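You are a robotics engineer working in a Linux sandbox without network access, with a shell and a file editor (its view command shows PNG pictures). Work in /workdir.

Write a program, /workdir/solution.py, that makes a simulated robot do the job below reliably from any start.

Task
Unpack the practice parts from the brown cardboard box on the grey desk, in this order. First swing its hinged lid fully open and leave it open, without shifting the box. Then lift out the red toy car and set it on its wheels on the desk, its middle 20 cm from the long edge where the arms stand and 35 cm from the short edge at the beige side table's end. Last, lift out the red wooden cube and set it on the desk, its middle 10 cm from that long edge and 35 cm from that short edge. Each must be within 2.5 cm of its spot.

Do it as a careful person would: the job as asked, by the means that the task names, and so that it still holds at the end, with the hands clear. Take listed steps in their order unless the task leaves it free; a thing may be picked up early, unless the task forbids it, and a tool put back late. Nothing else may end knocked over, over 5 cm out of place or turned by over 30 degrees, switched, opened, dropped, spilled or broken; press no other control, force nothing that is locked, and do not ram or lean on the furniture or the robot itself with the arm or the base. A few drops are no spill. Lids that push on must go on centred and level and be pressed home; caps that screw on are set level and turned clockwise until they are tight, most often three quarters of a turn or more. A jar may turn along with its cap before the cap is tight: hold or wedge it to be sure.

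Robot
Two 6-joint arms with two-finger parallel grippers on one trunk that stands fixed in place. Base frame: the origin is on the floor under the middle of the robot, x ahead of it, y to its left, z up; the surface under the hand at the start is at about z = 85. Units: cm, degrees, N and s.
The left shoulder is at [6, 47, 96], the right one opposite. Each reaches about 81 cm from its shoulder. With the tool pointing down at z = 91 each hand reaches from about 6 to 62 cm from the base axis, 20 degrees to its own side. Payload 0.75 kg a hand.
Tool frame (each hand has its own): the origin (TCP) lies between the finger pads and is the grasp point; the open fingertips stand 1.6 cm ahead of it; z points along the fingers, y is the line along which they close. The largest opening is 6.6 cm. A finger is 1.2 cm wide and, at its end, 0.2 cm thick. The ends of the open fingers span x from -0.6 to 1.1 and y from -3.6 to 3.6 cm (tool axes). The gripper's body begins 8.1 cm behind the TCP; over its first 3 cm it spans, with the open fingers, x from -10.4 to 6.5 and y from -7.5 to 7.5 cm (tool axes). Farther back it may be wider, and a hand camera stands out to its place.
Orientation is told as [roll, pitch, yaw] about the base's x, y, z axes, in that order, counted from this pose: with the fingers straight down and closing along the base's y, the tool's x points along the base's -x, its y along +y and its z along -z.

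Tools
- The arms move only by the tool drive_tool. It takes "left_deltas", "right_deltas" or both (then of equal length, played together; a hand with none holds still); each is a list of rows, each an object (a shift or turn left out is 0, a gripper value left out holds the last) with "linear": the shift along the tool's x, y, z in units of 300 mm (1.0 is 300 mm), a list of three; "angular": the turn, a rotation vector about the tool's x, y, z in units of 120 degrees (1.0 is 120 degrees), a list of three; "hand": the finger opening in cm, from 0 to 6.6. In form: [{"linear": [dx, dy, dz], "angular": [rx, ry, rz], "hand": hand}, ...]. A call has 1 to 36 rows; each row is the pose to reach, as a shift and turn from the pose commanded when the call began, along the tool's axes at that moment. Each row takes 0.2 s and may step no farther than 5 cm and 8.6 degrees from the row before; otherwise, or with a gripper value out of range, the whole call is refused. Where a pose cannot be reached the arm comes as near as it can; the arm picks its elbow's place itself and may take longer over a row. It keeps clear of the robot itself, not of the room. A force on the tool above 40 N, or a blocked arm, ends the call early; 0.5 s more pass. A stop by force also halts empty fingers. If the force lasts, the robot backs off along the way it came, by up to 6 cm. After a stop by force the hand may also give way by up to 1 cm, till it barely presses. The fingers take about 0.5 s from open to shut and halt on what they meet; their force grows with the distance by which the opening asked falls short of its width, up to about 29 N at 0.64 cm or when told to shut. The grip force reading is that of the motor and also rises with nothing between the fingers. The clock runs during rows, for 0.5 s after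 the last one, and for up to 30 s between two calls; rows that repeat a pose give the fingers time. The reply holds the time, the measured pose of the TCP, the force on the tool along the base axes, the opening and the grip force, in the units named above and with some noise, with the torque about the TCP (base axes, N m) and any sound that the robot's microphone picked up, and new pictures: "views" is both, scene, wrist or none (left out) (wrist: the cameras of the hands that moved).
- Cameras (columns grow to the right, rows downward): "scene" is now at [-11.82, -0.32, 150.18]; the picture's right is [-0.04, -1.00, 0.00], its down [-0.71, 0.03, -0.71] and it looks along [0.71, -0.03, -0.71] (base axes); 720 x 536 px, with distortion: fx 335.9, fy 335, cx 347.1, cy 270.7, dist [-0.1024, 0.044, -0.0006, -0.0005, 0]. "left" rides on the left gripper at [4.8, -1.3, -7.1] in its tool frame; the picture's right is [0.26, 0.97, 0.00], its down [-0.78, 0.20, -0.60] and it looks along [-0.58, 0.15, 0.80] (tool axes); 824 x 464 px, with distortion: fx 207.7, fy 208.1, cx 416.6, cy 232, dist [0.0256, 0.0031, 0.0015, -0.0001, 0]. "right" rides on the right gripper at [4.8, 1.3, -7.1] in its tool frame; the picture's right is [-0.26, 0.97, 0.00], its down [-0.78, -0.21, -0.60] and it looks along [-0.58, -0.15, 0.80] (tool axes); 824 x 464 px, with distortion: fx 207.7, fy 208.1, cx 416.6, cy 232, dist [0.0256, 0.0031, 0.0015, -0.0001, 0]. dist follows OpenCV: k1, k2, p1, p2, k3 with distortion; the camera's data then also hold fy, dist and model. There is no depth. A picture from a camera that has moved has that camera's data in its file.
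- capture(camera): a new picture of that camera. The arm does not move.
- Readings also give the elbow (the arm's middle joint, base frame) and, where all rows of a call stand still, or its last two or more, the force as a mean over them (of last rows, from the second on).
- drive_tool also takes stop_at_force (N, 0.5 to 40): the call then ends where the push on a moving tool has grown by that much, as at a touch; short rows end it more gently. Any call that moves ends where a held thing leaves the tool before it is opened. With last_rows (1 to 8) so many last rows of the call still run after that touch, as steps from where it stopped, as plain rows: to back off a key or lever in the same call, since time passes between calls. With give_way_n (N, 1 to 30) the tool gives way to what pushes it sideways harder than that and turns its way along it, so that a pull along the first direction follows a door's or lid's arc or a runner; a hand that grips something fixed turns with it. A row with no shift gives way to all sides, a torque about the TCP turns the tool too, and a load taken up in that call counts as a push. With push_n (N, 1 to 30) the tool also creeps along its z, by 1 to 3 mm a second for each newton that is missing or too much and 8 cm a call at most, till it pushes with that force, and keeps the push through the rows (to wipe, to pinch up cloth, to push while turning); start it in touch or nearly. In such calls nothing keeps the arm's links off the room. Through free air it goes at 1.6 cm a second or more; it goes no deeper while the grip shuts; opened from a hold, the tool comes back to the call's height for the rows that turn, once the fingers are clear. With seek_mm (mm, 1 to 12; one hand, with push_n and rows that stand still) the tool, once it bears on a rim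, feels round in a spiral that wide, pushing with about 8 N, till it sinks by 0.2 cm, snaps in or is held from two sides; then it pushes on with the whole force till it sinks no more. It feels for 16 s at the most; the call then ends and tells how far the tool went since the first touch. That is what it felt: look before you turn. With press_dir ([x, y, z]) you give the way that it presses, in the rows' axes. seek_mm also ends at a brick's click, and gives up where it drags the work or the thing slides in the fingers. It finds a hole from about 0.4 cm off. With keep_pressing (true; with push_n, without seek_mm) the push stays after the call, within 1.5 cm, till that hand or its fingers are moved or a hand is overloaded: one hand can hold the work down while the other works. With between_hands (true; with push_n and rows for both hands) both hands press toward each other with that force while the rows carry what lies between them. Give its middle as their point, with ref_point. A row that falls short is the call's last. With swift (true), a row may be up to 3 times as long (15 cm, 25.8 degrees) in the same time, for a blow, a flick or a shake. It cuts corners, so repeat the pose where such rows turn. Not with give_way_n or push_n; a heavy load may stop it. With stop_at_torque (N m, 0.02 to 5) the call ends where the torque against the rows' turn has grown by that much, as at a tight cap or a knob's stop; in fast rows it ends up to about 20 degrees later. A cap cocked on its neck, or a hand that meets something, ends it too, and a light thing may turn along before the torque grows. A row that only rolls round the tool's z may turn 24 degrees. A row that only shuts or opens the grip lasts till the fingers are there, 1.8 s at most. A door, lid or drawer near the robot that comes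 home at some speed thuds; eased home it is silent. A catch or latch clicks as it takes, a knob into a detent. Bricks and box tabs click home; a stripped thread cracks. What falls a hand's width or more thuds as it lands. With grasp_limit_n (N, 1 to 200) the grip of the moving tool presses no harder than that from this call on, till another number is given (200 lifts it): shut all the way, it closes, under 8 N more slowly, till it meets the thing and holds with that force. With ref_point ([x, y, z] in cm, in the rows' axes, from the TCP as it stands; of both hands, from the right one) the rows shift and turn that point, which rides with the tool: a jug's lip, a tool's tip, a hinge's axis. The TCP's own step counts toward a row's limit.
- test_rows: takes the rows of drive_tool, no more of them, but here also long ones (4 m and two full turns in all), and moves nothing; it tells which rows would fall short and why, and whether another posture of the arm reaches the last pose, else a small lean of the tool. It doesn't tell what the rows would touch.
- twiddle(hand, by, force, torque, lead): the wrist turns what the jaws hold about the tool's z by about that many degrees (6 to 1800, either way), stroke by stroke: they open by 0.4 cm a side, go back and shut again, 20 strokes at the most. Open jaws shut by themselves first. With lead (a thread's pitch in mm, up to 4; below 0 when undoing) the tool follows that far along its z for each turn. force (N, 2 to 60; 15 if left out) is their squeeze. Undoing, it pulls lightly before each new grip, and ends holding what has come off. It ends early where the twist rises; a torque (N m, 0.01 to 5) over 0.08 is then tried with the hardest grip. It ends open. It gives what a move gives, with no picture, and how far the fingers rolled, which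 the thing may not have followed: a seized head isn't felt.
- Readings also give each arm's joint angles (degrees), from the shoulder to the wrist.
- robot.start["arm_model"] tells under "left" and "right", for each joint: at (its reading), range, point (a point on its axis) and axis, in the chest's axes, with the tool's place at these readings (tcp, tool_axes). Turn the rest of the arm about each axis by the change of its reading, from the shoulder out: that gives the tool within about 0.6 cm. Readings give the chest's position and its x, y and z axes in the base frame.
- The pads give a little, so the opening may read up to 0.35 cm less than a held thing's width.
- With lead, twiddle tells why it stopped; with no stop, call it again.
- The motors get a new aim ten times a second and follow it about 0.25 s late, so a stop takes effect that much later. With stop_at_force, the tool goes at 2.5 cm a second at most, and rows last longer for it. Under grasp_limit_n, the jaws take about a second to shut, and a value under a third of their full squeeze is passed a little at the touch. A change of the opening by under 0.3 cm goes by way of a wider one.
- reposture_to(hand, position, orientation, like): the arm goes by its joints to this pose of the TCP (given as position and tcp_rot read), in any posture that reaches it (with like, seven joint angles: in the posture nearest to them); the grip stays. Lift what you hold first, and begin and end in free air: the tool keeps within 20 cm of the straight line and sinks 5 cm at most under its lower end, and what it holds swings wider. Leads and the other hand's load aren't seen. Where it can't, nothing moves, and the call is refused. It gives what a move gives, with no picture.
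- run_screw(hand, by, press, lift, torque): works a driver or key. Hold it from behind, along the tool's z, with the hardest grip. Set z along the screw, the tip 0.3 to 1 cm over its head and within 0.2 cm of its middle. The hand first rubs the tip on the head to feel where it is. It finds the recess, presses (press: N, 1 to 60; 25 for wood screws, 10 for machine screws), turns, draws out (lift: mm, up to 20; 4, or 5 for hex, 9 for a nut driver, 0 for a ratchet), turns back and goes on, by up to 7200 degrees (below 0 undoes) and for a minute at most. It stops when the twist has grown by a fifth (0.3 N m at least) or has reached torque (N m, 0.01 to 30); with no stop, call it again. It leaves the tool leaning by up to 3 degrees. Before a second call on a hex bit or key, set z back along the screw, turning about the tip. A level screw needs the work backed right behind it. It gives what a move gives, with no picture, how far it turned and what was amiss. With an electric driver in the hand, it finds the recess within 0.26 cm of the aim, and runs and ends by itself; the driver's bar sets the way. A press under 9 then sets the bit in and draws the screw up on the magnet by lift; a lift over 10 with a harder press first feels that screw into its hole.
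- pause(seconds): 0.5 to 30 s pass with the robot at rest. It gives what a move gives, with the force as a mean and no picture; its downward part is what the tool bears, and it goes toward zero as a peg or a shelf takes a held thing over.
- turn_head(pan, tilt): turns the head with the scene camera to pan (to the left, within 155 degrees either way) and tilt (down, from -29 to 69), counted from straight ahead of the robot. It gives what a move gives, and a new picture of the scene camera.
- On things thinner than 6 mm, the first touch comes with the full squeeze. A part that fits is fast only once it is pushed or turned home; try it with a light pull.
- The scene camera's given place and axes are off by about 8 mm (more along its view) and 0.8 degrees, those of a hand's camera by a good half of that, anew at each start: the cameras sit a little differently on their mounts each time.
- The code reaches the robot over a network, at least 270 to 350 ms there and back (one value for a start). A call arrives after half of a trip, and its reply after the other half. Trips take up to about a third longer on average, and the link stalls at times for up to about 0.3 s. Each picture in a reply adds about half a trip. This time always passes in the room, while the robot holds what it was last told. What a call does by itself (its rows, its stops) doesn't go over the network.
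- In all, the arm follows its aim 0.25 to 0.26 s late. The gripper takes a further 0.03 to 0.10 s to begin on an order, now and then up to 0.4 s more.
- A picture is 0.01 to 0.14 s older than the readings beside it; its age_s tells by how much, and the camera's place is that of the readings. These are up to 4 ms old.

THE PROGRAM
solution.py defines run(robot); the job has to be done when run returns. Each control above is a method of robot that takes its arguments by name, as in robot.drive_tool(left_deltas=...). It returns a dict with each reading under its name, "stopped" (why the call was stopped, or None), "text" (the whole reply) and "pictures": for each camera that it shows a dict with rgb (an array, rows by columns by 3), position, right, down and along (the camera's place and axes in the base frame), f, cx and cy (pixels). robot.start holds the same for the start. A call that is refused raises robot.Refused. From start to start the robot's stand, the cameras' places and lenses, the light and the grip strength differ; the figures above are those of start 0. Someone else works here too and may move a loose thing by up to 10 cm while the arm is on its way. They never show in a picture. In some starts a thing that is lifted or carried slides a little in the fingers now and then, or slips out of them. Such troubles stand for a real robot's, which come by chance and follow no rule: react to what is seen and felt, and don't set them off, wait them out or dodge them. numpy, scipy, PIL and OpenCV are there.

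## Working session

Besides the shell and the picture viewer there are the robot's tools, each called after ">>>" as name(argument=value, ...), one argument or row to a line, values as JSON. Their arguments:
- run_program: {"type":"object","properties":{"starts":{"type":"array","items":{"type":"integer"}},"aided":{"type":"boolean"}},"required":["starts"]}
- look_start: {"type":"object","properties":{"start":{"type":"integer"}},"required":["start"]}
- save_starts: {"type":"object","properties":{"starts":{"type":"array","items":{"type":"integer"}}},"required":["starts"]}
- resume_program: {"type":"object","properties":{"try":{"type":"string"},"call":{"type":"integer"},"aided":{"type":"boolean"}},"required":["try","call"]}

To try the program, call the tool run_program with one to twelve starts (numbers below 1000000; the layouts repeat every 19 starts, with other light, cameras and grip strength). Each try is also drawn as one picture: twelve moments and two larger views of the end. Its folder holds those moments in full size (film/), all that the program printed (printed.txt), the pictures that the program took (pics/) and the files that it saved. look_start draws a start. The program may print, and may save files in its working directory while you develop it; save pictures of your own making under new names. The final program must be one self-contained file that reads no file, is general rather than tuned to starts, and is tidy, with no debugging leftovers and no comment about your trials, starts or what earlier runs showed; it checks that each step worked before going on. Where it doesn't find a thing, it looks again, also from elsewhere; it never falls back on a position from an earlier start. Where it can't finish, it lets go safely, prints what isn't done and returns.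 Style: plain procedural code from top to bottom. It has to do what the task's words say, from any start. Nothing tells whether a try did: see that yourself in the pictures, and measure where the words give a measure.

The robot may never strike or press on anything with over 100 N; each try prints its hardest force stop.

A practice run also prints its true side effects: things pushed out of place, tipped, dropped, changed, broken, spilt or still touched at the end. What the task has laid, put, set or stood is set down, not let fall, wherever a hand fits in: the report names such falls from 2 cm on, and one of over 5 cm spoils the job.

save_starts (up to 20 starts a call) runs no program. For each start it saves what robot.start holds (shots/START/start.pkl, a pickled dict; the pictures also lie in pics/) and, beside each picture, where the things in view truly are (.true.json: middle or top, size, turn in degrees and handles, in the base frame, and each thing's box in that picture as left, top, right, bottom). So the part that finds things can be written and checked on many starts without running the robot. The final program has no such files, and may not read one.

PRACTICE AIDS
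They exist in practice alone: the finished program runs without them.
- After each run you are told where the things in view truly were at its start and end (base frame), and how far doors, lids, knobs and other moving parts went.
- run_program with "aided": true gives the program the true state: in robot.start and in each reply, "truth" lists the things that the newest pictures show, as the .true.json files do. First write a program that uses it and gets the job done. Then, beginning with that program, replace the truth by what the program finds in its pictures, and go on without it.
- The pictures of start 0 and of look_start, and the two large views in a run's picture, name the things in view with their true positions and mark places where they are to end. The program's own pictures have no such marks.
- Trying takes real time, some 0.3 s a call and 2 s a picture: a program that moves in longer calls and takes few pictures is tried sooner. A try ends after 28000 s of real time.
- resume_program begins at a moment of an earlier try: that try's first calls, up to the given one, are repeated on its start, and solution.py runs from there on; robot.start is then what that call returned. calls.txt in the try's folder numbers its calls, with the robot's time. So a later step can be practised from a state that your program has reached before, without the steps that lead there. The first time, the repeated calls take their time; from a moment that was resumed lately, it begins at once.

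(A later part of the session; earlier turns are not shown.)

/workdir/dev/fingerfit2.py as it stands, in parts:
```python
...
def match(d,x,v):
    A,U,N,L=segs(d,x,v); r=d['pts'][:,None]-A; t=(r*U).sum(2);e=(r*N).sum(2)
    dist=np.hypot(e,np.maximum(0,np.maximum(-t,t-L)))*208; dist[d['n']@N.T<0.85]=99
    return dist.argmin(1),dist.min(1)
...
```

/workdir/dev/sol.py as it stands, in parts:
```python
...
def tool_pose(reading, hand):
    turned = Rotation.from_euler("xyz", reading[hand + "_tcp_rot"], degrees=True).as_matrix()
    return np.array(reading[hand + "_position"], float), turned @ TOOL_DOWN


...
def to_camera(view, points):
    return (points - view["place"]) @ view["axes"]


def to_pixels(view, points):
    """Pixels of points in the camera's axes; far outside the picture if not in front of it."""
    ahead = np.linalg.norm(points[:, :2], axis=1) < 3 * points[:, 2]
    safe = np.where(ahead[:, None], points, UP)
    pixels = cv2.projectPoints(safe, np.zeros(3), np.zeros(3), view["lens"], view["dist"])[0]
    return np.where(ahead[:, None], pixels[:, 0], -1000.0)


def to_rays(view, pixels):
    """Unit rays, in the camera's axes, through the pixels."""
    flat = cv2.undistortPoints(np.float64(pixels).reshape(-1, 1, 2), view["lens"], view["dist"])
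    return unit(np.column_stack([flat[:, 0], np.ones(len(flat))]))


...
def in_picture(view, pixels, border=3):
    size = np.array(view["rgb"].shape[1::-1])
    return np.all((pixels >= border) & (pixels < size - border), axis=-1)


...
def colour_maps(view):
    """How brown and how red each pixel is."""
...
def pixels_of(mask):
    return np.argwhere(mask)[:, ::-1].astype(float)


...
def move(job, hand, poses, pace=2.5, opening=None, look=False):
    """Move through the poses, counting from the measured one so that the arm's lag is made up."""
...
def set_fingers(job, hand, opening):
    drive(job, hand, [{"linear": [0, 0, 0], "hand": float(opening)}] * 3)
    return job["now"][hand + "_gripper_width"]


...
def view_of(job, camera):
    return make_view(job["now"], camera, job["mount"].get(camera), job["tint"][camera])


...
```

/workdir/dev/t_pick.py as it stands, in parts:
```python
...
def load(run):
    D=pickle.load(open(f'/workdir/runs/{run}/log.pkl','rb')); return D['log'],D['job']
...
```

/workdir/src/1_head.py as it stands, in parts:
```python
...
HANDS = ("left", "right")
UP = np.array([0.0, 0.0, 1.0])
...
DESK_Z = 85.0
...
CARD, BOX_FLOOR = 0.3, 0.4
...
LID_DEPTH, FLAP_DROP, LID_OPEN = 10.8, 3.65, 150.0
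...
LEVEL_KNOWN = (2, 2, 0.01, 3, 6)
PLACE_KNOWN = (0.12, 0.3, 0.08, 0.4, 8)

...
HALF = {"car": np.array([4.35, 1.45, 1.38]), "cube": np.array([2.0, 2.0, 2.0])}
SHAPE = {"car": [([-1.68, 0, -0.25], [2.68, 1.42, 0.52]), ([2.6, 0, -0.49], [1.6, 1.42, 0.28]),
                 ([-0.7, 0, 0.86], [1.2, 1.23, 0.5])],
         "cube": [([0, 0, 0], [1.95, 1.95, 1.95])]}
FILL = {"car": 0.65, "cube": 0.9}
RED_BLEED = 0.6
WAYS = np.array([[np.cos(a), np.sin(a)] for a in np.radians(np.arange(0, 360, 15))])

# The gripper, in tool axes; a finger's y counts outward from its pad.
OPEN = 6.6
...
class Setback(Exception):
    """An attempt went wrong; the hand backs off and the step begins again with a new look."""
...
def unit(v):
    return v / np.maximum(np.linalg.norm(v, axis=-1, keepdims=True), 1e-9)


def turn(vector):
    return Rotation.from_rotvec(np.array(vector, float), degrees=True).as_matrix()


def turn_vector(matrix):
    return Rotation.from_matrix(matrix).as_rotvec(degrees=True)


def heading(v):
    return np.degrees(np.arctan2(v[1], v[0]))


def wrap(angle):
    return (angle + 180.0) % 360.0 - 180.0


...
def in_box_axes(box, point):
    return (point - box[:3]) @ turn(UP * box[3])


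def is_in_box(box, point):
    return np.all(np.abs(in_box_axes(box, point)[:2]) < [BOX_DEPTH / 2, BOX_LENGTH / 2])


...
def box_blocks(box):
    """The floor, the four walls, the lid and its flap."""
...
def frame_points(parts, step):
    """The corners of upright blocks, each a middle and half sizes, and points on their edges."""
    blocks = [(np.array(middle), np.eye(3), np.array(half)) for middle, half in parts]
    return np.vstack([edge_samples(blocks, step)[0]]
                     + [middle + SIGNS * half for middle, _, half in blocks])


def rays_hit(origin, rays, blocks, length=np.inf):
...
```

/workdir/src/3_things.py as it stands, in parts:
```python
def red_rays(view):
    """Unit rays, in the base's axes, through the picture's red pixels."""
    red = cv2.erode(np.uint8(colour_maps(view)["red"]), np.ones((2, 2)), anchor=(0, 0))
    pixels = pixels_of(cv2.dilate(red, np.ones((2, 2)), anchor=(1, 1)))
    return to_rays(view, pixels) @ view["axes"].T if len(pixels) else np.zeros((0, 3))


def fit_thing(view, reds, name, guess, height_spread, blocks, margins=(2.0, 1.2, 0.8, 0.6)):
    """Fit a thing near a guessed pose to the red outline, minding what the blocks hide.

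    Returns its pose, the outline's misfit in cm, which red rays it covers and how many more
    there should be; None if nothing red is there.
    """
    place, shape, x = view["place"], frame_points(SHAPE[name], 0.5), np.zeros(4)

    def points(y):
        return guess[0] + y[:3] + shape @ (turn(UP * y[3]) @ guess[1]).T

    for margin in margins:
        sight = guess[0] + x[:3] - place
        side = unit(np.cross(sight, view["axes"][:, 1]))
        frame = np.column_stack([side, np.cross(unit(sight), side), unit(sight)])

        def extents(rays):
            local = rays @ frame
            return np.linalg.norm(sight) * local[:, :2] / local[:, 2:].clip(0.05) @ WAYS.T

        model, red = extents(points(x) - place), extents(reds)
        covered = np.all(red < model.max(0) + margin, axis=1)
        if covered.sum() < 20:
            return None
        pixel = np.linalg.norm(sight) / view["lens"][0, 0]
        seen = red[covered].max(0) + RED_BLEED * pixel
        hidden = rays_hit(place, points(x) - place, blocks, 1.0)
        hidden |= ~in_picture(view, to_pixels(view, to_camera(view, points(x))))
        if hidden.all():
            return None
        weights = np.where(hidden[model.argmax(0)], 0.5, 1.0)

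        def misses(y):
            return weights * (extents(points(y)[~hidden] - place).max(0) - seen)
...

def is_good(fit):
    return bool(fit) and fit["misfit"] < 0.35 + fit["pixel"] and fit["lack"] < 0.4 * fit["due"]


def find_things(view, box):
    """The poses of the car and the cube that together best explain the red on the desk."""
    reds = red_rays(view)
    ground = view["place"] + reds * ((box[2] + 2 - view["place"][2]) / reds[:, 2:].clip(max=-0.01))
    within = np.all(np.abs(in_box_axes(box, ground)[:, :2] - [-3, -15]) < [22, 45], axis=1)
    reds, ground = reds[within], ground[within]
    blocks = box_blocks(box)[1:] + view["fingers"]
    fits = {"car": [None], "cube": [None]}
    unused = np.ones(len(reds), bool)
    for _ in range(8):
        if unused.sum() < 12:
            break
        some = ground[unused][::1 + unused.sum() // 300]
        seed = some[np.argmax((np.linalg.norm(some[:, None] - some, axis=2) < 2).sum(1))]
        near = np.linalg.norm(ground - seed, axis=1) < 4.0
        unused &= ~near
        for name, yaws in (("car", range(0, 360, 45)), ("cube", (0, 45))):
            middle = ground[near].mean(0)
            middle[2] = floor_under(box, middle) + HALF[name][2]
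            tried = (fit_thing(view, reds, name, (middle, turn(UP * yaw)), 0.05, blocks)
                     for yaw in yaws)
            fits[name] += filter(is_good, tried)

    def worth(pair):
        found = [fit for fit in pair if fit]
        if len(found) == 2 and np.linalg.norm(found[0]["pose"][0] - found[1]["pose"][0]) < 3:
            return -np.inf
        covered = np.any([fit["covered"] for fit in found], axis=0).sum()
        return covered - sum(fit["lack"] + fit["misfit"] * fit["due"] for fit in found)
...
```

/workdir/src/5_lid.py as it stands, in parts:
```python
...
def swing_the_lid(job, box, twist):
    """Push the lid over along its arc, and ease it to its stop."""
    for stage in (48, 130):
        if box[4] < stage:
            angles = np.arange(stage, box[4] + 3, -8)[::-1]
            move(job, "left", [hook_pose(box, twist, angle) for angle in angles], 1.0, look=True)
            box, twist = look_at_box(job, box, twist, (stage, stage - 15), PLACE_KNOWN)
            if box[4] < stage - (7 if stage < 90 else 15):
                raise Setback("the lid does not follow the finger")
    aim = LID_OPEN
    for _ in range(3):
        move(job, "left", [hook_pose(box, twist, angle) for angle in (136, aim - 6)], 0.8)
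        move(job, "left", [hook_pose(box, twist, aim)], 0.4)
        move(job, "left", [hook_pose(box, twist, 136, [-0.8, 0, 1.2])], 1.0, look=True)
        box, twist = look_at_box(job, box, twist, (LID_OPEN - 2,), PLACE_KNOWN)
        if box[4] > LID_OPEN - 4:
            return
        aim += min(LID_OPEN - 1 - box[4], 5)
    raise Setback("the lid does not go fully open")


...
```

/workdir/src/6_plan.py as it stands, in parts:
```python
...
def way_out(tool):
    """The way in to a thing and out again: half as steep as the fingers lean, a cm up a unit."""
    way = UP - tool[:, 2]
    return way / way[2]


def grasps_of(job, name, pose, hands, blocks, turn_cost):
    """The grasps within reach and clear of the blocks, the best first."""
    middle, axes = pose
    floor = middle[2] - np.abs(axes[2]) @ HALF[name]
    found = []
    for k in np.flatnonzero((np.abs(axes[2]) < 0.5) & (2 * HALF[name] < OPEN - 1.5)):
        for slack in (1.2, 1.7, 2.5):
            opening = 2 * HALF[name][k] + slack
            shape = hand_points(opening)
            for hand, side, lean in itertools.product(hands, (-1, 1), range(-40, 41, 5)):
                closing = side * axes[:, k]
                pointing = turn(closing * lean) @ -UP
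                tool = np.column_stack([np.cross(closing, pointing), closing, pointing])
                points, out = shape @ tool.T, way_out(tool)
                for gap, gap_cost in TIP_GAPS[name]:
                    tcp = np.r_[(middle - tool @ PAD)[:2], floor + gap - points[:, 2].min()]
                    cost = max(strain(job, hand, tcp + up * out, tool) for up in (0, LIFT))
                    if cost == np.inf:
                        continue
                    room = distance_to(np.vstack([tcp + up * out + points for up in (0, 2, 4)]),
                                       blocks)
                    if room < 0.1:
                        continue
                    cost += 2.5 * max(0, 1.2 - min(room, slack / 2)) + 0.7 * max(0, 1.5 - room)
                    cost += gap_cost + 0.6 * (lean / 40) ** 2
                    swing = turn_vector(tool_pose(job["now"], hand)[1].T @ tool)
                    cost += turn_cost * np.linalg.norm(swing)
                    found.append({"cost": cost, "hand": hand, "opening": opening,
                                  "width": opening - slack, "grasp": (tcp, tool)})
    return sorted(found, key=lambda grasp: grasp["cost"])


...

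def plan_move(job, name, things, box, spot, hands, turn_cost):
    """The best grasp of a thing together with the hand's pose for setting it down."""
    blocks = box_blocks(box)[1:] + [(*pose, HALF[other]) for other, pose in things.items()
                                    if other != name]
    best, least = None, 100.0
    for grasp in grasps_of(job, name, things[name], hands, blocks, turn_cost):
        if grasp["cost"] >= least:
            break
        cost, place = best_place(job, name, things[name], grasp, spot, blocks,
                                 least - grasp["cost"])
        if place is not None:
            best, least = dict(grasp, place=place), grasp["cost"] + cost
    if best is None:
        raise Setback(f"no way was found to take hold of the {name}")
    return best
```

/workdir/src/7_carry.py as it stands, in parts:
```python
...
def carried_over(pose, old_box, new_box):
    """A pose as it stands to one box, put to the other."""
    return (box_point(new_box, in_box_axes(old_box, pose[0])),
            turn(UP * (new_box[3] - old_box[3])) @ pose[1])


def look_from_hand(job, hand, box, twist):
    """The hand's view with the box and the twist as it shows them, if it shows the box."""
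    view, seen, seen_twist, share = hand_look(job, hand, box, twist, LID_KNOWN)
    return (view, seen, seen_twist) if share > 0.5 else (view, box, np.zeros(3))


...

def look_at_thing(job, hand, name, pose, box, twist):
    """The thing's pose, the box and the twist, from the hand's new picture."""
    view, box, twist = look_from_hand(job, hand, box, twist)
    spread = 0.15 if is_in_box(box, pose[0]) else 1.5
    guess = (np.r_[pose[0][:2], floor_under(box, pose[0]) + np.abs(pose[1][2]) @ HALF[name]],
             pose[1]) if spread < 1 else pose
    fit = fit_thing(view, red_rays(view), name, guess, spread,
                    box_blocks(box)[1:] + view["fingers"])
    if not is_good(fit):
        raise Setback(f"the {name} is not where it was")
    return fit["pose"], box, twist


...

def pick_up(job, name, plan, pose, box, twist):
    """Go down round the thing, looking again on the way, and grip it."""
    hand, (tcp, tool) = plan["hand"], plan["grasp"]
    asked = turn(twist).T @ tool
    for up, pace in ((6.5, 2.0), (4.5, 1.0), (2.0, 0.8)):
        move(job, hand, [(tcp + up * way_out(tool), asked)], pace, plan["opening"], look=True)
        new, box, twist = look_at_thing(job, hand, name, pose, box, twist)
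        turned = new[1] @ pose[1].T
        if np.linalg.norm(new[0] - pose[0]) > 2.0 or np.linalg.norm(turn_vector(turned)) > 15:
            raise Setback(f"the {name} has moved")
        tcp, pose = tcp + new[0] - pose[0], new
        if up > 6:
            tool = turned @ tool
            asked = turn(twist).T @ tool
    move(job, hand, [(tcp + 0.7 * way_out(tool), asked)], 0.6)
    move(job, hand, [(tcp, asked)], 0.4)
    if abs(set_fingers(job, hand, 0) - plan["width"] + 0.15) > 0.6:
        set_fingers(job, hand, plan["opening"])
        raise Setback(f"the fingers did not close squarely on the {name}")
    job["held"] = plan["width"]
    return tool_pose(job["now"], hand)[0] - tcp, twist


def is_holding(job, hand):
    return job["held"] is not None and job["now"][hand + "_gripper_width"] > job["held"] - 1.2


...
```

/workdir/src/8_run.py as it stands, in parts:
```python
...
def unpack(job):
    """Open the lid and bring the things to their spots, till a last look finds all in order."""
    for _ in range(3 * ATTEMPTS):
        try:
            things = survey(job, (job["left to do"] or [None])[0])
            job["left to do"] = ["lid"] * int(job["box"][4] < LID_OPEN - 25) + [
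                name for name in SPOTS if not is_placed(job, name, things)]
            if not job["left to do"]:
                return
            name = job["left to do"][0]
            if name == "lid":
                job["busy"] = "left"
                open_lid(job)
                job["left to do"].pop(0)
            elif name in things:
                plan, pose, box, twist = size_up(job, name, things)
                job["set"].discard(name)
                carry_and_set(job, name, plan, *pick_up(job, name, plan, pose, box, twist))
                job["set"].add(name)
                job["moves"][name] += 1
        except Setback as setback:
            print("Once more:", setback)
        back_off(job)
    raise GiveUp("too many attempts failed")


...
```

```bash
cd /workdir && python3 - <<'E'
def sub(f,a,b,n=1):
    s=open(f).read(); assert s.count(a)>=1,(f,a); open(f,'w').write(s.replace(a,b) if n==0 else s.replace(a,b,n))
s=open('src/3_things.py').read()
a=s.index('def red_rays'); b=s.index('def is_good')
s='''def red_rays(view):
    """Unit rays, in the base's axes, through the red pixels, and the number of each one's patch."""
    red = cv2.erode(np.uint8(colour_maps(view)["red"]), np.ones((2, 2)), anchor=(0, 0))
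    labels = cv2.connectedComponents(cv2.dilate(red, np.ones((2, 2)), anchor=(1, 1)))[1]
    rays = to_rays(view, pixels_of(labels)) if labels.any() else np.zeros((0, 3))
    return rays @ view["axes"].T, labels[labels > 0]


def fit_thing(view, reds, labels, name, guess, height_spread, blocks, margins):
    """Fit a thing near a guessed pose to the red outline, minding what the blocks hide.

    Each round takes the red patches that lie within a margin, in cm, of the last outline.
    Returns the pose, the outline's misfit in cm, which red rays it covers and how many more
    there should be; None if nothing red is there.
    """
    place, shape, x = view["place"], frame_points(SHAPE[name], 0.5), np.zeros(4)

    def points(y):
        return guess[0] + y[:3] + shape @ (turn(UP * y[3]) @ guess[1]).T

    for margin in margins:
        sight = guess[0] + x[:3] - place
        side = unit(np.cross(sight, view["axes"][:, 1]))
        frame = np.column_stack([side, np.cross(unit(sight), side), unit(sight)])
        pixel = np.linalg.norm(sight) / view["lens"][0, 0]

        def extents(rays):
            local = rays @ frame
            return np.linalg.norm(sight) * local[:, :2] / local[:, 2:].clip(0.05) @ WAYS.T

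        model, red = extents(points(x) - place), extents(reds)
        beyond = np.max(red - model.max(0), axis=1)
        whole, near, inside = (np.bincount(labels, beyond < limit) for limit in (np.inf, margin, 0))
        covered = (beyond < margin) & ((near > 0.8 * whole) | (inside > 0.2 * inside.sum()))[labels]
        hidden = rays_hit(place, points(x) - place, blocks, 1.0)
        hidden |= ~in_picture(view, to_pixels(view, to_camera(view, points(x))))
        if covered.sum() < 20 or hidden.all():
            return None
        seen = red[covered].max(0) + RED_BLEED * pixel
        weights = np.where(hidden[model.argmax(0)], 0.5, 1.0)

        def misses(y):
            return weights * (extents(points(y)[~hidden] - place).max(0) - seen)

        def errors(y):
            miss = misses(y) / 0.3
            return np.r_[miss / (1 + miss ** 2) ** 0.25, y / [5, 5, height_spread, 60]]

        x = least_squares(errors, x, x_scale=[1, 1, 1, 10], max_nfev=12).x
    covered = np.all(red < extents(points(x) - place).max(0) + 0.4, axis=1)
    outline = np.float32(to_pixels(view, to_camera(view, points(x)[~hidden])))
    due = FILL[name] * cv2.contourArea(cv2.convexHull(outline))
    return {"pose": (guess[0] + x[:3], turn(UP * x[3]) @ guess[1]), "covered": covered,
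            "misfit": np.sqrt(np.mean(misses(x) ** 2)), "pixel": pixel, "due": due,
            "lack": max(0.0, due - covered.sum())}


'''+s[b:]
s=s.replace('    reds = red_rays(view)\n','    reds, labels = red_rays(view)\n').replace('reds, ground = reds[within], ground[within]','reds, labels, ground = reds[within], labels[within], ground[within]')
s=s.replace('''            tried = (fit_thing(view, reds, name, (middle, turn(UP * yaw)), 0.05, blocks)
                     for yaw in yaws)''','''            tried = (fit_thing(view, reds, labels, name, (middle, turn(UP * yaw)), 0.05, blocks,
                               margins) for yaw in yaws for margins in (WIDE, NARROW))''')
open('src/3_things.py','w').write(s)
sub('src/1_head.py','RED_BLEED = 0.6\n','RED_BLEED = 0.6\nWIDE, NARROW = (2.0, 1.2, 0.8, 0.6), (0.9, 0.6, 0.5)\n')
sub('src/1_head.py','PLACE_KNOWN = (0.12, 0.3, 0.08, 0.4, 8)','PLACE_KNOWN = (0.6, 1, 0.4, 1, 8)')
sub('src/5_lid.py','''    aim = LID_OPEN
''','''    aim = LID_OPEN + 3
''')
sub('src/5_lid.py','aim += min(LID_OPEN - 1 - box[4], 5)','aim += min(LID_OPEN - 1 - box[4], 4)')

s=open('src/7_carry.py').read()
a=s.index('def look_at_thing'); b=s.index('def is_holding')
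s=s[:a]+'''def look_at_thing(job, hand, name, things, box, twist):
    """The thing's pose, the box and the twist, from the hand's new picture."""
    view, box, twist = look_from_hand(job, hand, box, twist)
    (middle, axes), spread = things[name], 1.5
    if is_in_box(box, middle):
        middle, spread = np.r_[middle[:2], box[2] + BOX_FLOOR + np.abs(axes[2]) @ HALF[name]], 0.15
    reds, labels = red_rays(view)
    others = [(*pose, HALF[other] + 0.5) for other, pose in things.items() if other != name]
    own = rays_hit(view["place"], reds, [(middle, axes, HALF[name])])
    own |= ~rays_hit(view["place"], reds, others)
    fit = fit_thing(view, reds[own], labels[own], name, (middle, axes), spread,
                    box_blocks(box)[1:] + view["fingers"] + others, (1.2,) + NARROW)
    if not is_good(fit):
        raise Setback(f"the {name} is not where it was")
    return fit["pose"], box, twist


def size_up(job, name, seen):
    """Bring a hand over the thing, and plan the move from that hand's own picture."""
    box, twist = np.r_[job["box"][:2], DESK_Z, job["box"][3:]], np.zeros(3)
    things = {other: carried_over(pose, job["box"], box) for other, pose in seen.items()}
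    spot = np.r_[job["spots"][name][:2], DESK_Z]
    plan = plan_move(job, name, things, box, spot, HANDS, rough=True)
    hand = job["busy"] = plan["hand"]
    for _ in range(3):
        tcp, tool = plan["grasp"]
        move(job, hand, [(tcp + 10 * way_out(tool), tool)], opening=OPEN, look=True)
        view, box, twist = look_from_hand(job, hand, box, twist)
        things = {other: carried_over(pose, job["box"], box) for other, pose in seen.items()}
        near = {other: pose for other, pose in find_things(view, box).items()
                if np.linalg.norm((pose[0] - things[name][0])[:2]) < (4 if other == name else 15)}
        if name not in near:
            raise Setback(f"the {name} is not where it was")
        things.update(near)
        things[name], box, twist = look_at_thing(job, hand, name, things, box, twist)
        middle, axes = things[name]
        desk = middle[2] - np.abs(axes[2]) @ HALF[name] - BOX_FLOOR * is_in_box(box, middle)
        spot = np.r_[(job["spots"][name] + middle - seen[name][0])[:2], desk]
        plan = plan_move(job, name, things, box, spot, [hand], rough=False)
        if np.linalg.norm(turn_vector(tool.T @ plan["grasp"][1])) < 25:
            break
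    return plan, things, box, twist


def pick_up(job, name, plan, things, box, twist):
    """Go down round the thing, looking again on the way, and grip it."""
    hand, (tcp, tool) = plan["hand"], plan["grasp"]
    asked = turn(twist).T @ tool
    for up, pace in ((6.5, 2.0), (4.5, 1.0), (2.0, 0.8)):
        move(job, hand, [(tcp + up * way_out(tool), asked)], pace, plan["opening"], look=True)
        pose, box, twist = look_at_thing(job, hand, name, things, box, twist)
        shift, turned = pose[0] - things[name][0], pose[1] @ things[name][1].T
        if np.linalg.norm(shift) > 2.0 or np.linalg.norm(turn_vector(turned)) > 15:
            raise Setback(f"the {name} has moved")
        tcp, things[name] = tcp + shift, pose
        if up > 6:
            tool = turned @ tool
            asked = turn(twist).T @ tool
    move(job, hand, [(tcp + 0.7 * way_out(tool), asked)], 0.6)
    move(job, hand, [(tcp, asked)], 0.4)
    if abs(set_fingers(job, hand, 0) - plan["width"] + 0.15) > 0.6:
        set_fingers(job, hand, plan["opening"])
        raise Setback(f"the fingers did not close squarely on the {name}")
    job["held"] = plan["width"]
    return tool_pose(job["now"], hand)[0] - tcp, twist


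'''+s[b:]
open('src/7_carry.py','w').write(s)
sub('src/8_run.py','plan, pose, box, twist = size_up(job, name, things)','plan, things, box, twist = size_up(job, name, things)')
sub('src/8_run.py','pick_up(job, name, plan, pose, box, twist)','pick_up(job, name, plan, things, box, twist)')
sub('src/6_plan.py','def grasps_of(job, name, pose, hands, blocks, turn_cost):','def grasps_of(job, name, pose, hands, blocks, rough):')
sub('src/6_plan.py','''    """The grasps within reach and clear of the blocks, the best first."""''','''    """The grasps within reach and clear of the blocks, the best first.

    A pose that is only roughly known gets the benefit of the doubt.
    """''')
sub('src/6_plan.py','''                                       blocks)
                    if room < 0.1:''','''                                       blocks) + 0.6 * rough
                    if room < 0.1:''')
sub('src/6_plan.py','cost += turn_cost * np.linalg.norm(swing)','cost += (0.001 if rough else 0.008) * np.linalg.norm(swing)')
sub('src/6_plan.py','def plan_move(job, name, things, box, spot, hands, turn_cost):','def plan_move(job, name, things, box, spot, hands, rough):')
sub('src/6_plan.py','hands, blocks, turn_cost):\n        if','hands, blocks, rough):\n        if')
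E
dev/build.sh
cat > dev/t_find.py <<'E'
from t_pick import *
import time,re
def tr(r,n):
    for t in r.get('truth') or []:
        if t['name']==n: return np.array(t['centre']),t['yaw']
for run in sys.argv[1:]:
    L,job=load(run); txt=open(f'/workdir/runs/{run}/out.txt').read().split('\n'); last=None; n=0
    for i,l in enumerate(txt):
        m=re.match(r'drive #(\d+)',l)
        if not m: continue
        k=int(m.group(1)); r=L[k]
        if not txt[i+1].startswith(('hand_look','track_box')): continue
        nums=[np.array(x.split(),float) for x in re.findall(r'\[([^]]*)\]',txt[i+1])]
        if nums[0][4]<149.99 or nums[0][4]>150.01: continue
        cam=list(r['pictures'])[0]; job['now']=r; B=tr(r,'cardboard mailer box')
        if B is None: continue
        key=(cam,tuple(np.round(np.array(r[cam+'_position'])/3)) if cam!='scene' else 0,tuple(np.round(tr(r,'toy car')[0])) if tr(r,'toy car') else 0,tuple(np.round(tr(r,'wooden cube')[0])) if tr(r,'wooden cube') else 0)
        last=last or set()
        if key in last: continue
        last.add(key)
        if cam=='scene': v,b=view_of(job,'scene'),nums[0]
        else: v,b,tw=look_from_hand(job,cam,nums[0],nums[1])
        t=time.time(); T=find_things(v,b); t=time.time()-t; o=[]
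        for name,full in (('car','toy car'),('cube','wooden cube')):
            q=tr(r,full)
            if q is None: o.append(f"{name} unseen {name in T}"); continue
            want=(q[0]-B[0])@turn(UP*(B[1]+90))
            o.append(f"{name} "+(f"{(in_box_axes(b,T[name][0])-want)[:2].round(1)} {wrap(heading(T[name][1][:,0])-b[3]-q[1]+B[1]+90) if name=='car' else (heading(T[name][1][:,0])-q[1]+45)%90-45:.0f}" if name in T else 'MISSED'))
        print(run[-7:],k,cam[0],*o,f'{t:.1f}s')
E
cd dev; python3 t_find.py 015_start10 015_start19
```

```text
start10 37 s car [-0.1 -0. ] -1 cube [0.1 0.1] -1 1.2s
start10 38 r car [ 0.1 -0. ] -0 cube [0.1 0.1] -2 2.4s
start10 39 r car [0. 0.] 1 cube [-0.1  0.1] -1 2.3s
start10 40 r car [-0.   0.3] 0 cube [-0.1  0.3] 0 2.9s
start10 41 r car [-0.  -0.9] 0 cube [-0.1 -0.2] 4 3.9s
start10 148 s car [-0.   0.1] 1 cube [0.1 0.1] -1 1.5s
start10 149 l car [-0.8  4.7] -7 cube [-0.1 -0.1] 1 2.2s
start10 150 l car [-0.7  4.3] -0 cube [-0.  -0.1] -1 1.7s
start10 151 l car MISSED cube [-0.1 -0. ] 1 1.0s
start10 152 l car MISSED cube [-0.1  0.1] 1 2.0s
start10 173 s car [-0.   0.1] 1 cube [-0.  0.] -1 1.0s
start19 20 s car [-0.3 -0. ] 166 cube [0.2 0.1] -1 1.2s
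start19 21 l car [0.  0.3] 0 cube [-0.1  0.5] 3 1.8s
start19 23 l car [-0.  0.] 0 cube MISSED 0.8s
start19 25 l car [-0.1  0. ] 1 cube MISSED 1.9s
start19 45 s car [ 0.1 -0. ] 2 cube [0.4 0.2] -3 1.2s
start19 46 l car [ 1.1 -4.3] 52 cube [-0.   0.1] -1 2.3s
start19 47 l car MISSED cube [ 0.2 -0.1] -4 1.0s
start19 48 l car MISSED cube [ 0.1 -0.1] -2 1.3s
start19 49 l car MISSED cube [0.  0.1] 0 2.1s
start19 67 s car [ 0. -0.] 2 cube [-0.   0.1] 2 1.0s
start19 68 r car [ 1.  -1.8] -2 cube [ 1.  -1.2] -1 1.9s
start19 69 r car [ 1.1 -1.6] -3 cube [ 1.1 -1. ] -3 2.4s
start19 70 r car [ 1.3 -1.6] -4 cube [ 1.2 -1. ] -3 2.5s
start19 93 s car [0.  0.1] 2 cube [-0.1  0.1] 1 1.4s
start19 94 r car [ 0.1 -0.1] -0 cube [-0.  -0.1] -0 2.6s
start19 95 r car [ 0.1 -0.2] 1 cube [-0.1 -0.2] 1 4.3s
start19 96 r car [ 0.1 -0.2] 0 cube [-0.1 -0.2] -2 5.7s
start19 119 s car [0.  0.1] 0 cube [-0.   0.1] 0 0.9s
```

>>> run_program(
  starts=[20,21,22,23,24,25,26,27,28,29],
  aided=true,
)

```text
start 20: the program ran to its end; ended at 169 s after 67 calls; force stops 0; side effects: none; picture: runs/016_start20/film.png
truly, at the start (base frame, cm): mailer box lid middle [34.4, 10.0, 89.3], turned to -0.0 degrees (shut 0.0, open 150.0); grey desk front strip top [33.5, 20.0, 85.0], turned -90.0 degrees; cardboard mailer box middle [35.5, 10.0, 87.2], turned -90.0 degrees; pendant reset key middle [60.2, 1.6, 89.7], slid to -0.0 (shut 0.0, open 0.2)
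truly, at the end (base frame, cm): mailer box lid middle [46.2, 9.7, 93.1], turned to 150.0 degrees (shut 0.0, open 150.0); toy car middle [40.9, -14.9, 86.6], turned -92.0 degrees; grey desk front strip top [33.5, 20.0, 85.0], turned -90.0 degrees; wooden cube middle [30.5, -14.9, 87.0], turned -149.0 degrees; toy car wheel middle [40.7, -17.5, 85.7], turned to 47.8 degrees (shut 0.0, open 360.0); toy car wheel middle [41.0, -12.3, 85.7], turned to 102.1 degrees (shut 0.0, open 360.0); cardboard mailer box middle [35.8, 9.9, 87.2], turned -91.0 degrees; board eraser middle [56.0, 61.5, 86.5], turned -6.0 degrees
truly, parts that move: mailer box lid turns from 0 (shut) to 150 (open) degrees: -0 at the start, -0 to 150 on the way, 150 at the end; pendant reset key slides from 0 (shut) to 2 (open) mm: -0 at the start, -0 to -0 on the way, -0 at the end; toy car wheel turns from 0 (shut) to 360 (open) degrees: 1.3 at the start, -2.8 to 1.3 on the way, -2.8 at the end; pendant teach switch turns from 0 (shut) to 70 (open) degrees: 0 at the start, 0 to 0 on the way, 0 at the end; emergency stop button slides from 0 (shut) to 4 (open) mm: 0 at the start, 0 to 0 on the way, 0 at the end; laptop space bar slides from 0 (shut) to 2 (open) mm: -0 at the start, -0 to -0 on the way, -0 at the end; toy car wheel turns from 0 (shut) to 360 (open) degrees: -2.6 at the start, -2.6 to -2.6 on the way, -2.6 at the end; toy car wheel turns from 0 (shut) to 360 (open) degrees: -2.8 at the start, -2.8 to -2.8 on the way, -2.8 at the end
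Done: the lid is open, and the car and the cube are on their spots.

start 21: the program ran to its end; ended at 171 s after 69 calls; force stops 0; side effects: none; picture: runs/016_start21/film.png
truly, at the start (base frame, cm): mailer box lid middle [34.4, 15.0, 89.3], turned to -0.0 degrees (shut 0.0, open 150.0); grey desk front strip top [33.5, 25.0, 85.0], turned -90.0 degrees; cardboard mailer box middle [35.5, 15.0, 87.2], turned -90.0 degrees; pendant reset key middle [60.2, 6.6, 89.7], slid to -0.0 (shut 0.0, open 0.2)
truly, at the end (base frame, cm): mailer box lid middle [46.5, 15.0, 93.1], turned to 150.0 degrees (shut 0.0, open 150.0); toy car middle [40.8, -10.2, 86.6], turned -94.0 degrees; grey desk front strip top [33.5, 25.0, 85.0], turned -90.0 degrees; wooden cube middle [30.8, -10.5, 87.0], turned -149.0 degrees; cardboard mailer box middle [36.0, 14.9, 87.2], turned -90.0 degrees; toy car wheel middle [40.6, -12.9, 85.7], turned to 41.1 degrees (shut 0.0, open 360.0); toy car wheel middle [41.0, -7.6, 85.7], turned to 99.1 degrees (shut 0.0, open 360.0); board eraser middle [56.0, 66.5, 86.5], turned -6.0 degrees
truly, parts that move: mailer box lid turns from 0 (shut) to 150 (open) degrees: -0 at the start, -0 to 150 on the way, 150 at the end; pendant reset key slides from 0 (shut) to 2 (open) mm: -0 at the start, -0 to -0 on the way, -0 at the end; toy car wheel turns from 0 (shut) to 360 (open) degrees: -0.1 at the start, -2.4 to -0.1 on the way, -2.4 at the end; pendant teach switch turns from 0 (shut) to 70 (open) degrees: 0 at the start, 0 to 0 on the way, 0 at the end; emergency stop button slides from 0 (shut) to 4 (open) mm: 0 at the start, 0 to 0 on the way, 0 at the end; laptop space bar slides from 0 (shut) to 2 (open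) mm: -0 at the start, -0 to -0 on the way, -0 at the end; toy car wheel turns from 0 (shut) to 360 (open) degrees: -2.4 at the start, -5.3 to -2.4 on the way, -5.3 at the end; toy car wheel turns from 0 (shut) to 360 (open) degrees: -2.3 at the start, -5.4 to -2.3 on the way, -5.4 at the end
Done: the lid is open, and the car and the cube are on their spots.

start 22: the program ran to its end; ended at 169 s after 73 calls; force stops 0; side effects: none; picture: runs/016_start22/film.png
truly, at the start (base frame, cm): mailer box lid middle [39.4, 15.0, 89.3], turned to -0.0 degrees (shut 0.0, open 150.0); grey desk front strip top [38.5, 25.0, 85.0], turned -90.0 degrees; cardboard mailer box middle [40.5, 15.0, 87.2], turned -90.0 degrees; pendant reset key middle [65.2, 6.6, 89.7], slid to -0.0 (shut 0.0, open 0.2)
truly, at the end (base frame, cm): mailer box lid middle [51.6, 14.9, 93.1], turned to 150.0 degrees (shut 0.0, open 150.0); toy car middle [46.4, -8.7, 86.6], turned -91.0 degrees; grey desk front strip top [38.5, 25.0, 85.0], turned -90.0 degrees; wooden cube middle [36.2, -10.2, 87.0], turned -150.0 degrees; cardboard mailer box middle [41.1, 14.8, 87.2], turned -90.0 degrees; toy car wheel middle [46.4, -11.3, 85.7], turned to 1.3 degrees (shut 0.0, open 360.0); toy car wheel middle [46.4, -6.0, 85.7], turned to 64.6 degrees (shut 0.0, open 360.0)
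truly, parts that move: mailer box lid turns from 0 (shut) to 150 (open) degrees: -0 at the start, -0 to 150 on the way, 150 at the end; pendant reset key slides from 0 (shut) to 2 (open) mm: -0 at the start, -0 to -0 on the way, -0 at the end; toy car wheel turns from 0 (shut) to 360 (open) degrees: 0.3 at the start, -3.8 to 0.3 on the way, -3.8 at the end; pendant teach switch turns from 0 (shut) to 70 (open) degrees: 0 at the start, 0 to 0 on the way, 0 at the end; emergency stop button slides from 0 (shut) to 4 (open) mm: 0 at the start, 0 to 0 on the way, 0 at the end; laptop space bar slides from 0 (shut) to 2 (open) mm: -0 at the start, -0 to -0 on the way, -0 at the end; toy car wheel turns from 0 (shut) to 360 (open) degrees: -3.8 at the start, -3.8 to -3.8 on the way, -3.8 at the end; toy car wheel turns from 0 (shut) to 360 (open) degrees: -3.6 at the start, -3.6 to -3.6 on the way, -3.6 at the end
Done: the lid is open, and the car and the cube are on their spots.

start 23: the program ran to its end; ended at 165 s after 66 calls; force stops 0; side effects: none; picture: runs/016_start23/film.png
truly, at the start (base frame, cm): mailer box lid middle [34.4, 10.0, 89.3], turned to -0.0 degrees (shut 0.0, open 150.0); grey desk front strip top [33.5, 20.0, 85.0], turned -90.0 degrees; cardboard mailer box middle [35.5, 10.0, 87.2], turned -90.0 degrees; pendant reset key middle [60.2, 1.6, 89.7], slid to -0.0 (shut 0.0, open 0.2); teach pendant middle [64.9, 3.7, 88.1], turned -89.0 degrees
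truly, at the end (base frame, cm): mailer box lid middle [46.5, 9.8, 93.1], turned to 150.0 degrees (shut 0.0, open 150.0); toy car middle [41.0, -14.5, 86.6], turned -91.0 degrees; grey desk front strip top [33.5, 20.0, 85.0], turned -90.0 degrees; wooden cube middle [30.8, -14.7, 87.0], turned -150.0 degrees; cardboard mailer box middle [36.1, 9.9, 87.2], turned -91.0 degrees; board eraser middle [56.0, 61.5, 86.5], turned -6.0 degrees
truly, parts that move: mailer box lid turns from 0 (shut) to 150 (open) degrees: -0 at the start, -0 to 150 on the way, 150 at the end; pendant reset key slides from 0 (shut) to 2 (open) mm: -0 at the start, -0 to -0 on the way, -0 at the end; toy car wheel turns from 0 (shut) to 360 (open) degrees: 1.3 at the start, -2.5 to 1.3 on the way, -2.5 at the end; pendant teach switch turns from 0 (shut) to 70 (open) degrees: 0 at the start, 0 to 0 on the way, 0 at the end; emergency stop button slides from 0 (shut) to 4 (open) mm: 0 at the start, 0 to 0 on the way, 0 at the end; laptop space bar slides from 0 (shut) to 2 (open) mm: -0 at the start, -0 to -0 on the way, -0 at the end; toy car wheel turns from 0 (shut) to 360 (open) degrees: -2.6 at the start, -2.6 to -2.6 on the way, -2.6 at the end; toy car wheel turns from 0 (shut) to 360 (open) degrees: -2.5 at the start, -2.5 to -2.5 on the way, -2.5 at the end
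Done: the lid is open, and the car and the cube are on their spots.

start 24: the program ran to its end; ended at 166 s after 71 calls; force stops 0; side effects: none; picture: runs/016_start24/film.png
truly, at the start (base frame, cm): mailer box lid middle [34.4, 15.0, 89.3], turned to -0.0 degrees (shut 0.0, open 150.0); grey desk front strip top [33.5, 25.0, 85.0], turned -90.0 degrees; cardboard mailer box middle [35.5, 15.0, 87.2], turned -90.0 degrees; pendant reset key middle [60.2, 6.6, 89.7], slid to -0.0 (shut 0.0, open 0.2); teach pendant middle [64.9, 8.7, 88.1], turned -89.0 degrees
truly, at the end (base frame, cm): mailer box lid middle [46.6, 14.9, 93.1], turned to 150.0 degrees (shut 0.0, open 150.0); toy car middle [41.0, -10.6, 86.6], turned -89.0 degrees; grey desk front strip top [33.5, 25.0, 85.0], turned -90.0 degrees; wooden cube middle [31.3, -11.6, 87.0], turned -148.0 degrees; cardboard mailer box middle [36.2, 14.8, 87.2], turned -89.0 degrees; toy car wheel middle [41.1, -13.2, 85.7], turned to 4.0 degrees (shut 0.0, open 360.0); toy car wheel middle [41.0, -7.9, 85.7], turned to 18.5 degrees (shut 0.0, open 360.0); board eraser middle [56.0, 66.5, 86.5], turned -6.0 degrees
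truly, parts that move: mailer box lid turns from 0 (shut) to 150 (open) degrees: -0 at the start, -0 to 150 on the way, 150 at the end; pendant reset key slides from 0 (shut) to 2 (open) mm: -0 at the start, -0 to -0 on the way, -0 at the end; toy car wheel turns from 0 (shut) to 360 (open) degrees: 1.5 at the start, -2.4 to 1.5 on the way, -2.4 at the end; pendant teach switch turns from 0 (shut) to 70 (open) degrees: 0 at the start, 0 to 0 on the way, 0 at the end; emergency stop button slides from 0 (shut) to 4 (open) mm: 0 at the start, 0 to 0 on the way, 0 at the end; toy car wheel turns from 0 (shut) to 360 (open) degrees: -2.4 at the start, -2.4 to -2.4 on the way, -2.4 at the end; toy car wheel turns from 0 (shut) to 360 (open) degrees: -2.2 at the start, -2.2 to -2.2 on the way, -2.2 at the end; toy car wheel turns from 0 (shut) to 360 (open) degrees: -4.9 at the start, -4.9 to -4.9 on the way, -4.9 at the end
Done: the lid is open, and the car and the cube are on their spots.

start 25: the program ran to its end; ended at 173 s after 68 calls; force stops 0; side effects: none; picture: runs/016_start25/film.png
truly, at the start (base frame, cm): mailer box lid middle [39.4, 15.0, 89.3], turned to -0.0 degrees (shut 0.0, open 150.0); grey desk front strip top [38.5, 25.0, 85.0], turned -90.0 degrees; cardboard mailer box middle [40.5, 15.0, 87.2], turned -90.0 degrees; pendant reset key middle [65.2, 6.6, 89.7], slid to -0.0 (shut 0.0, open 0.2)
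truly, at the end (base frame, cm): mailer box lid middle [51.4, 14.9, 93.1], turned to 150.0 degrees (shut 0.0, open 150.0); toy car middle [46.5, -8.8, 86.6], turned -90.0 degrees; grey desk front strip top [38.5, 25.0, 85.0], turned -90.0 degrees; wooden cube middle [36.3, -10.6, 87.0], turned -149.0 degrees; cardboard mailer box middle [41.0, 14.8, 87.2], turned -90.0 degrees; toy car wheel middle [46.5, -11.4, 85.7], turned to -4.5 degrees (shut 0.0, open 360.0); toy car wheel middle [46.5, -6.1, 85.7], turned to 51.3 degrees (shut 0.0, open 360.0)
truly, parts that move: mailer box lid turns from 0 (shut) to 150 (open) degrees: -0 at the start, -0 to 150 on the way, 150 at the end; pendant reset key slides from 0 (shut) to 2 (open) mm: -0 at the start, -0 to -0 on the way, -0 at the end; toy car wheel turns from 0 (shut) to 360 (open) degrees: 1.1 at the start, -2.5 to 1.1 on the way, -2.5 at the end; pendant teach switch turns from 0 (shut) to 70 (open) degrees: 0 at the start, 0 to 0 on the way, 0 at the end; emergency stop button slides from 0 (shut) to 4 (open) mm: 0 at the start, 0 to 0 on the way, 0 at the end; laptop space bar slides from 0 (shut) to 2 (open) mm: -0 at the start, -0 to -0 on the way, -0 at the end; toy car wheel turns from 0 (shut) to 360 (open) degrees: -2.5 at the start, -2.5 to -2.5 on the way, -2.5 at the end; toy car wheel turns from 0 (shut) to 360 (open) degrees: -2 at the start, -2 to -2 on the way, -2 at the end
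Done: the lid is open, and the car and the cube are on their spots.

start 26: the program ran to its end; ended at 168 s after 70 calls; force stops 0; side effects: none; picture: runs/016_start26/film.png
truly, at the start (base frame, cm): mailer box lid middle [34.4, 10.0, 89.3], turned to -0.0 degrees (shut 0.0, open 150.0); grey desk front strip top [33.5, 20.0, 85.0], turned -90.0 degrees; cardboard mailer box middle [35.5, 10.0, 87.2], turned -90.0 degrees; pendant reset key middle [60.2, 1.6, 89.7], slid to -0.0 (shut 0.0, open 0.2)
truly, at the end (base frame, cm): mailer box lid middle [46.3, 9.8, 93.1], turned to 150.0 degrees (shut 0.0, open 150.0); toy car middle [40.7, -14.6, 86.6], turned -90.0 degrees; grey desk front strip top [33.5, 20.0, 85.0], turned -90.0 degrees; wooden cube middle [30.3, -14.9, 87.0], turned -149.0 degrees; toy car wheel middle [40.7, -17.2, 85.7], turned to 6.7 degrees (shut 0.0, open 360.0); toy car wheel middle [40.7, -11.9, 85.7], turned to 49.9 degrees (shut 0.0, open 360.0); cardboard mailer box middle [35.9, 9.8, 87.2], turned -90.0 degrees; board eraser middle [56.0, 61.5, 86.5], turned -6.0 degrees
truly, parts that move: mailer box lid turns from 0 (shut) to 150 (open) degrees: -0 at the start, -0 to 150 on the way, 150 at the end; pendant reset key slides from 0 (shut) to 2 (open) mm: -0 at the start, -0 to -0 on the way, -0 at the end; toy car wheel turns from 0 (shut) to 360 (open) degrees: 2 at the start, -1.5 to 2 on the way, -1.5 at the end; pendant teach switch turns from 0 (shut) to 70 (open) degrees: 0 at the start, 0 to 0 on the way, 0 at the end; emergency stop button slides from 0 (shut) to 4 (open) mm: 0 at the start, 0 to 0 on the way, 0 at the end; laptop space bar slides from 0 (shut) to 2 (open) mm: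 -0 at the start, -0 to -0 on the way, -0 at the end; toy car wheel turns from 0 (shut) to 360 (open) degrees: -1.3 at the start, -1.3 to -1.3 on the way, -1.3 at the end; toy car wheel turns from 0 (shut) to 360 (open) degrees: -1.5 at the start, -1.5 to -1.5 on the way, -1.5 at the end
Done: the lid is open, and the car and the cube are on their spots.

start 27: the program ran to its end; ended at 163 s after 69 calls; force stops 0; side effects: none; picture: runs/016_start27/film.png
truly, at the start (base frame, cm): mailer box lid middle [34.4, 15.0, 89.3], turned to -0.0 degrees (shut 0.0, open 150.0); grey desk front strip top [33.5, 25.0, 85.0], turned -90.0 degrees; cardboard mailer box middle [35.5, 15.0, 87.2], turned -90.0 degrees; pendant reset key middle [60.2, 6.6, 89.7], slid to -0.0 (shut 0.0, open 0.2); teach pendant middle [64.9, 8.7, 88.1], turned -89.0 degrees
truly, at the end (base frame, cm): mailer box lid middle [46.4, 14.8, 93.1], turned to 150.0 degrees (shut 0.0, open 150.0); toy car middle [41.3, -9.8, 86.6], turned -91.0 degrees; grey desk front strip top [33.5, 25.0, 85.0], turned -90.0 degrees; wooden cube middle [31.0, -10.5, 87.0], turned -150.0 degrees; cardboard mailer box middle [36.0, 14.9, 87.2], turned -90.0 degrees; toy car wheel middle [41.2, -12.5, 85.7], turned to 60.7 degrees (shut 0.0, open 360.0); toy car wheel middle [41.3, -7.2, 85.7], turned to 116.3 degrees (shut 0.0, open 360.0); board eraser middle [56.0, 66.5, 86.5], turned -6.0 degrees
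truly, parts that move: mailer box lid turns from 0 (shut) to 150 (open) degrees: -0 at the start, -0 to 150 on the way, 150 at the end; pendant reset key slides from 0 (shut) to 2 (open) mm: -0 at the start, -0 to -0 on the way, -0 at the end; toy car wheel turns from 0 (shut) to 360 (open) degrees: 1.9 at the start, 1.8 to 2.1 on the way, 2.1 at the end; pendant teach switch turns from 0 (shut) to 70 (open) degrees: 0 at the start, 0 to 0 on the way, 0 at the end; emergency stop button slides from 0 (shut) to 4 (open) mm: 0 at the start, 0 to 0 on the way, 0 at the end; laptop space bar slides from 0 (shut) to 2 (open) mm: -0 at the start, -0 to -0 on the way, -0 at the end; toy car wheel turns from 0 (shut) to 360 (open) degrees: 2.1 at the start, 2.1 to 2.1 on the way, 2.1 at the end; toy car wheel turns from 0 (shut) to 360 (open) degrees: 2.2 at the start, 2.2 to 2.2 on the way, 2.2 at the end
Done: the lid is open, and the car and the cube are on their spots.

start 28: the program ran to its end; ended at 227 s after 92 calls; force stops 0; side effects: none; picture: runs/016_start28/film.png
truly, at the start (base frame, cm): mailer box lid middle [39.4, 15.0, 89.3], turned to -0.0 degrees (shut 0.0, open 150.0); grey desk front strip top [38.5, 25.0, 85.0], turned -90.0 degrees; cardboard mailer box middle [40.5, 15.0, 87.2], turned -90.0 degrees; pendant reset key middle [65.2, 6.6, 89.7], slid to -0.0 (shut 0.0, open 0.2)
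truly, at the end (base frame, cm): mailer box lid middle [51.3, 14.9, 93.1], turned to 150.0 degrees (shut 0.0, open 150.0); toy car middle [46.0, -9.3, 86.6], turned -91.0 degrees; grey desk front strip top [38.5, 25.0, 85.0], turned -90.0 degrees; wooden cube middle [36.5, -10.4, 87.0], turned -150.0 degrees; cardboard mailer box middle [40.8, 14.9, 87.2], turned -90.0 degrees; toy car wheel middle [45.9, -11.9, 85.7], turned to 77.7 degrees (shut 0.0, open 360.0)
truly, parts that move: mailer box lid turns from 0 (shut) to 150 (open) degrees: -0 at the start, -0 to 150 on the way, 150 at the end; pendant reset key slides from 0 (shut) to 2 (open) mm: -0 at the start, -0 to -0 on the way, -0 at the end; toy car wheel turns from 0 (shut) to 360 (open) degrees: 0.3 at the start, -4.6 to 77.7 on the way, 77.7 at the end; pendant teach switch turns from 0 (shut) to 70 (open) degrees: 0 at the start, 0 to 0 on the way, 0 at the end; toy car wheel turns from 0 (shut) to 360 (open) degrees: -4.5 at the start, -4.6 to -4.5 on the way, -4.6 at the end; toy car wheel turns from 0 (shut) to 360 (open) degrees: -4.5 at the start, -4.5 to -4.5 on the way, -4.5 at the end; emergency stop button slides from 0 (shut) to 4 (open) mm: 0 at the start, 0 to 0 on the way, 0 at the end; laptop space bar slides from 0 (shut) to 2 (open) mm: -0 at the start, -0 to -0 on the way, -0 at the end
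Once more: the cube is not where it was
Done: the lid is open, and the car and the cube are on their spots.

start 29: the program ran to its end; ended at 169 s after 69 calls; force stops 0; side effects: none; picture: runs/016_start29/film.png
truly, at the start (base frame, cm): mailer box lid middle [34.4, 10.0, 89.3], turned to -0.0 degrees (shut 0.0, open 150.0); grey desk front strip top [33.5, 20.0, 85.0], turned -90.0 degrees; cardboard mailer box middle [35.5, 10.0, 87.2], turned -90.0 degrees; pendant reset key middle [60.2, 1.6, 89.7], slid to -0.0 (shut 0.0, open 0.2); teach pendant middle [64.9, 3.7, 88.1], turned -89.0 degrees
truly, at the end (base frame, cm): mailer box lid middle [46.7, 9.8, 93.1], turned to 150.0 degrees (shut 0.0, open 150.0); toy car middle [41.3, -15.1, 86.6], turned -93.0 degrees; grey desk front strip top [33.5, 20.0, 85.0], turned -90.0 degrees; wooden cube middle [31.0, -15.4, 87.0], turned -147.0 degrees; toy car wheel middle [41.1, -17.7, 85.7], turned to 12.3 degrees (shut 0.0, open 360.0); toy car wheel middle [41.4, -12.4, 85.7], turned to 10.4 degrees (shut 0.0, open 360.0); cardboard mailer box middle [36.3, 9.8, 87.2], turned -90.0 degrees; board eraser middle [56.0, 61.5, 86.5], turned -6.0 degrees
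truly, parts that move: mailer box lid turns from 0 (shut) to 150 (open) degrees: -0 at the start, -0 to 150 on the way, 150 at the end; pendant reset key slides from 0 (shut) to 2 (open) mm: -0 at the start, -0 to -0 on the way, -0 at the end; toy car wheel turns from 0 (shut) to 360 (open) degrees: 1 at the start, -1.8 to 1 on the way, -1.8 at the end; pendant teach switch turns from 0 (shut) to 70 (open) degrees: 0 at the start, 0 to 0 on the way, 0 at the end; toy car wheel turns from 0 (shut) to 360 (open) degrees: -1 at the start, -1 to -1 on the way, -1 at the end; toy car wheel turns from 0 (shut) to 360 (open) degrees: -1.1 at the start, -1.8 to -1.1 on the way, -1.8 at the end; emergency stop button slides from 0 (shut) to 4 (open) mm: 0 at the start, 0 to 0 on the way, 0 at the end; laptop space bar slides from 0 (shut) to 2 (open) mm: -0 at the start, -0 to -0 on the way, -0 at the end
Done: the lid is open, and the car and the cube are on their spots.
```

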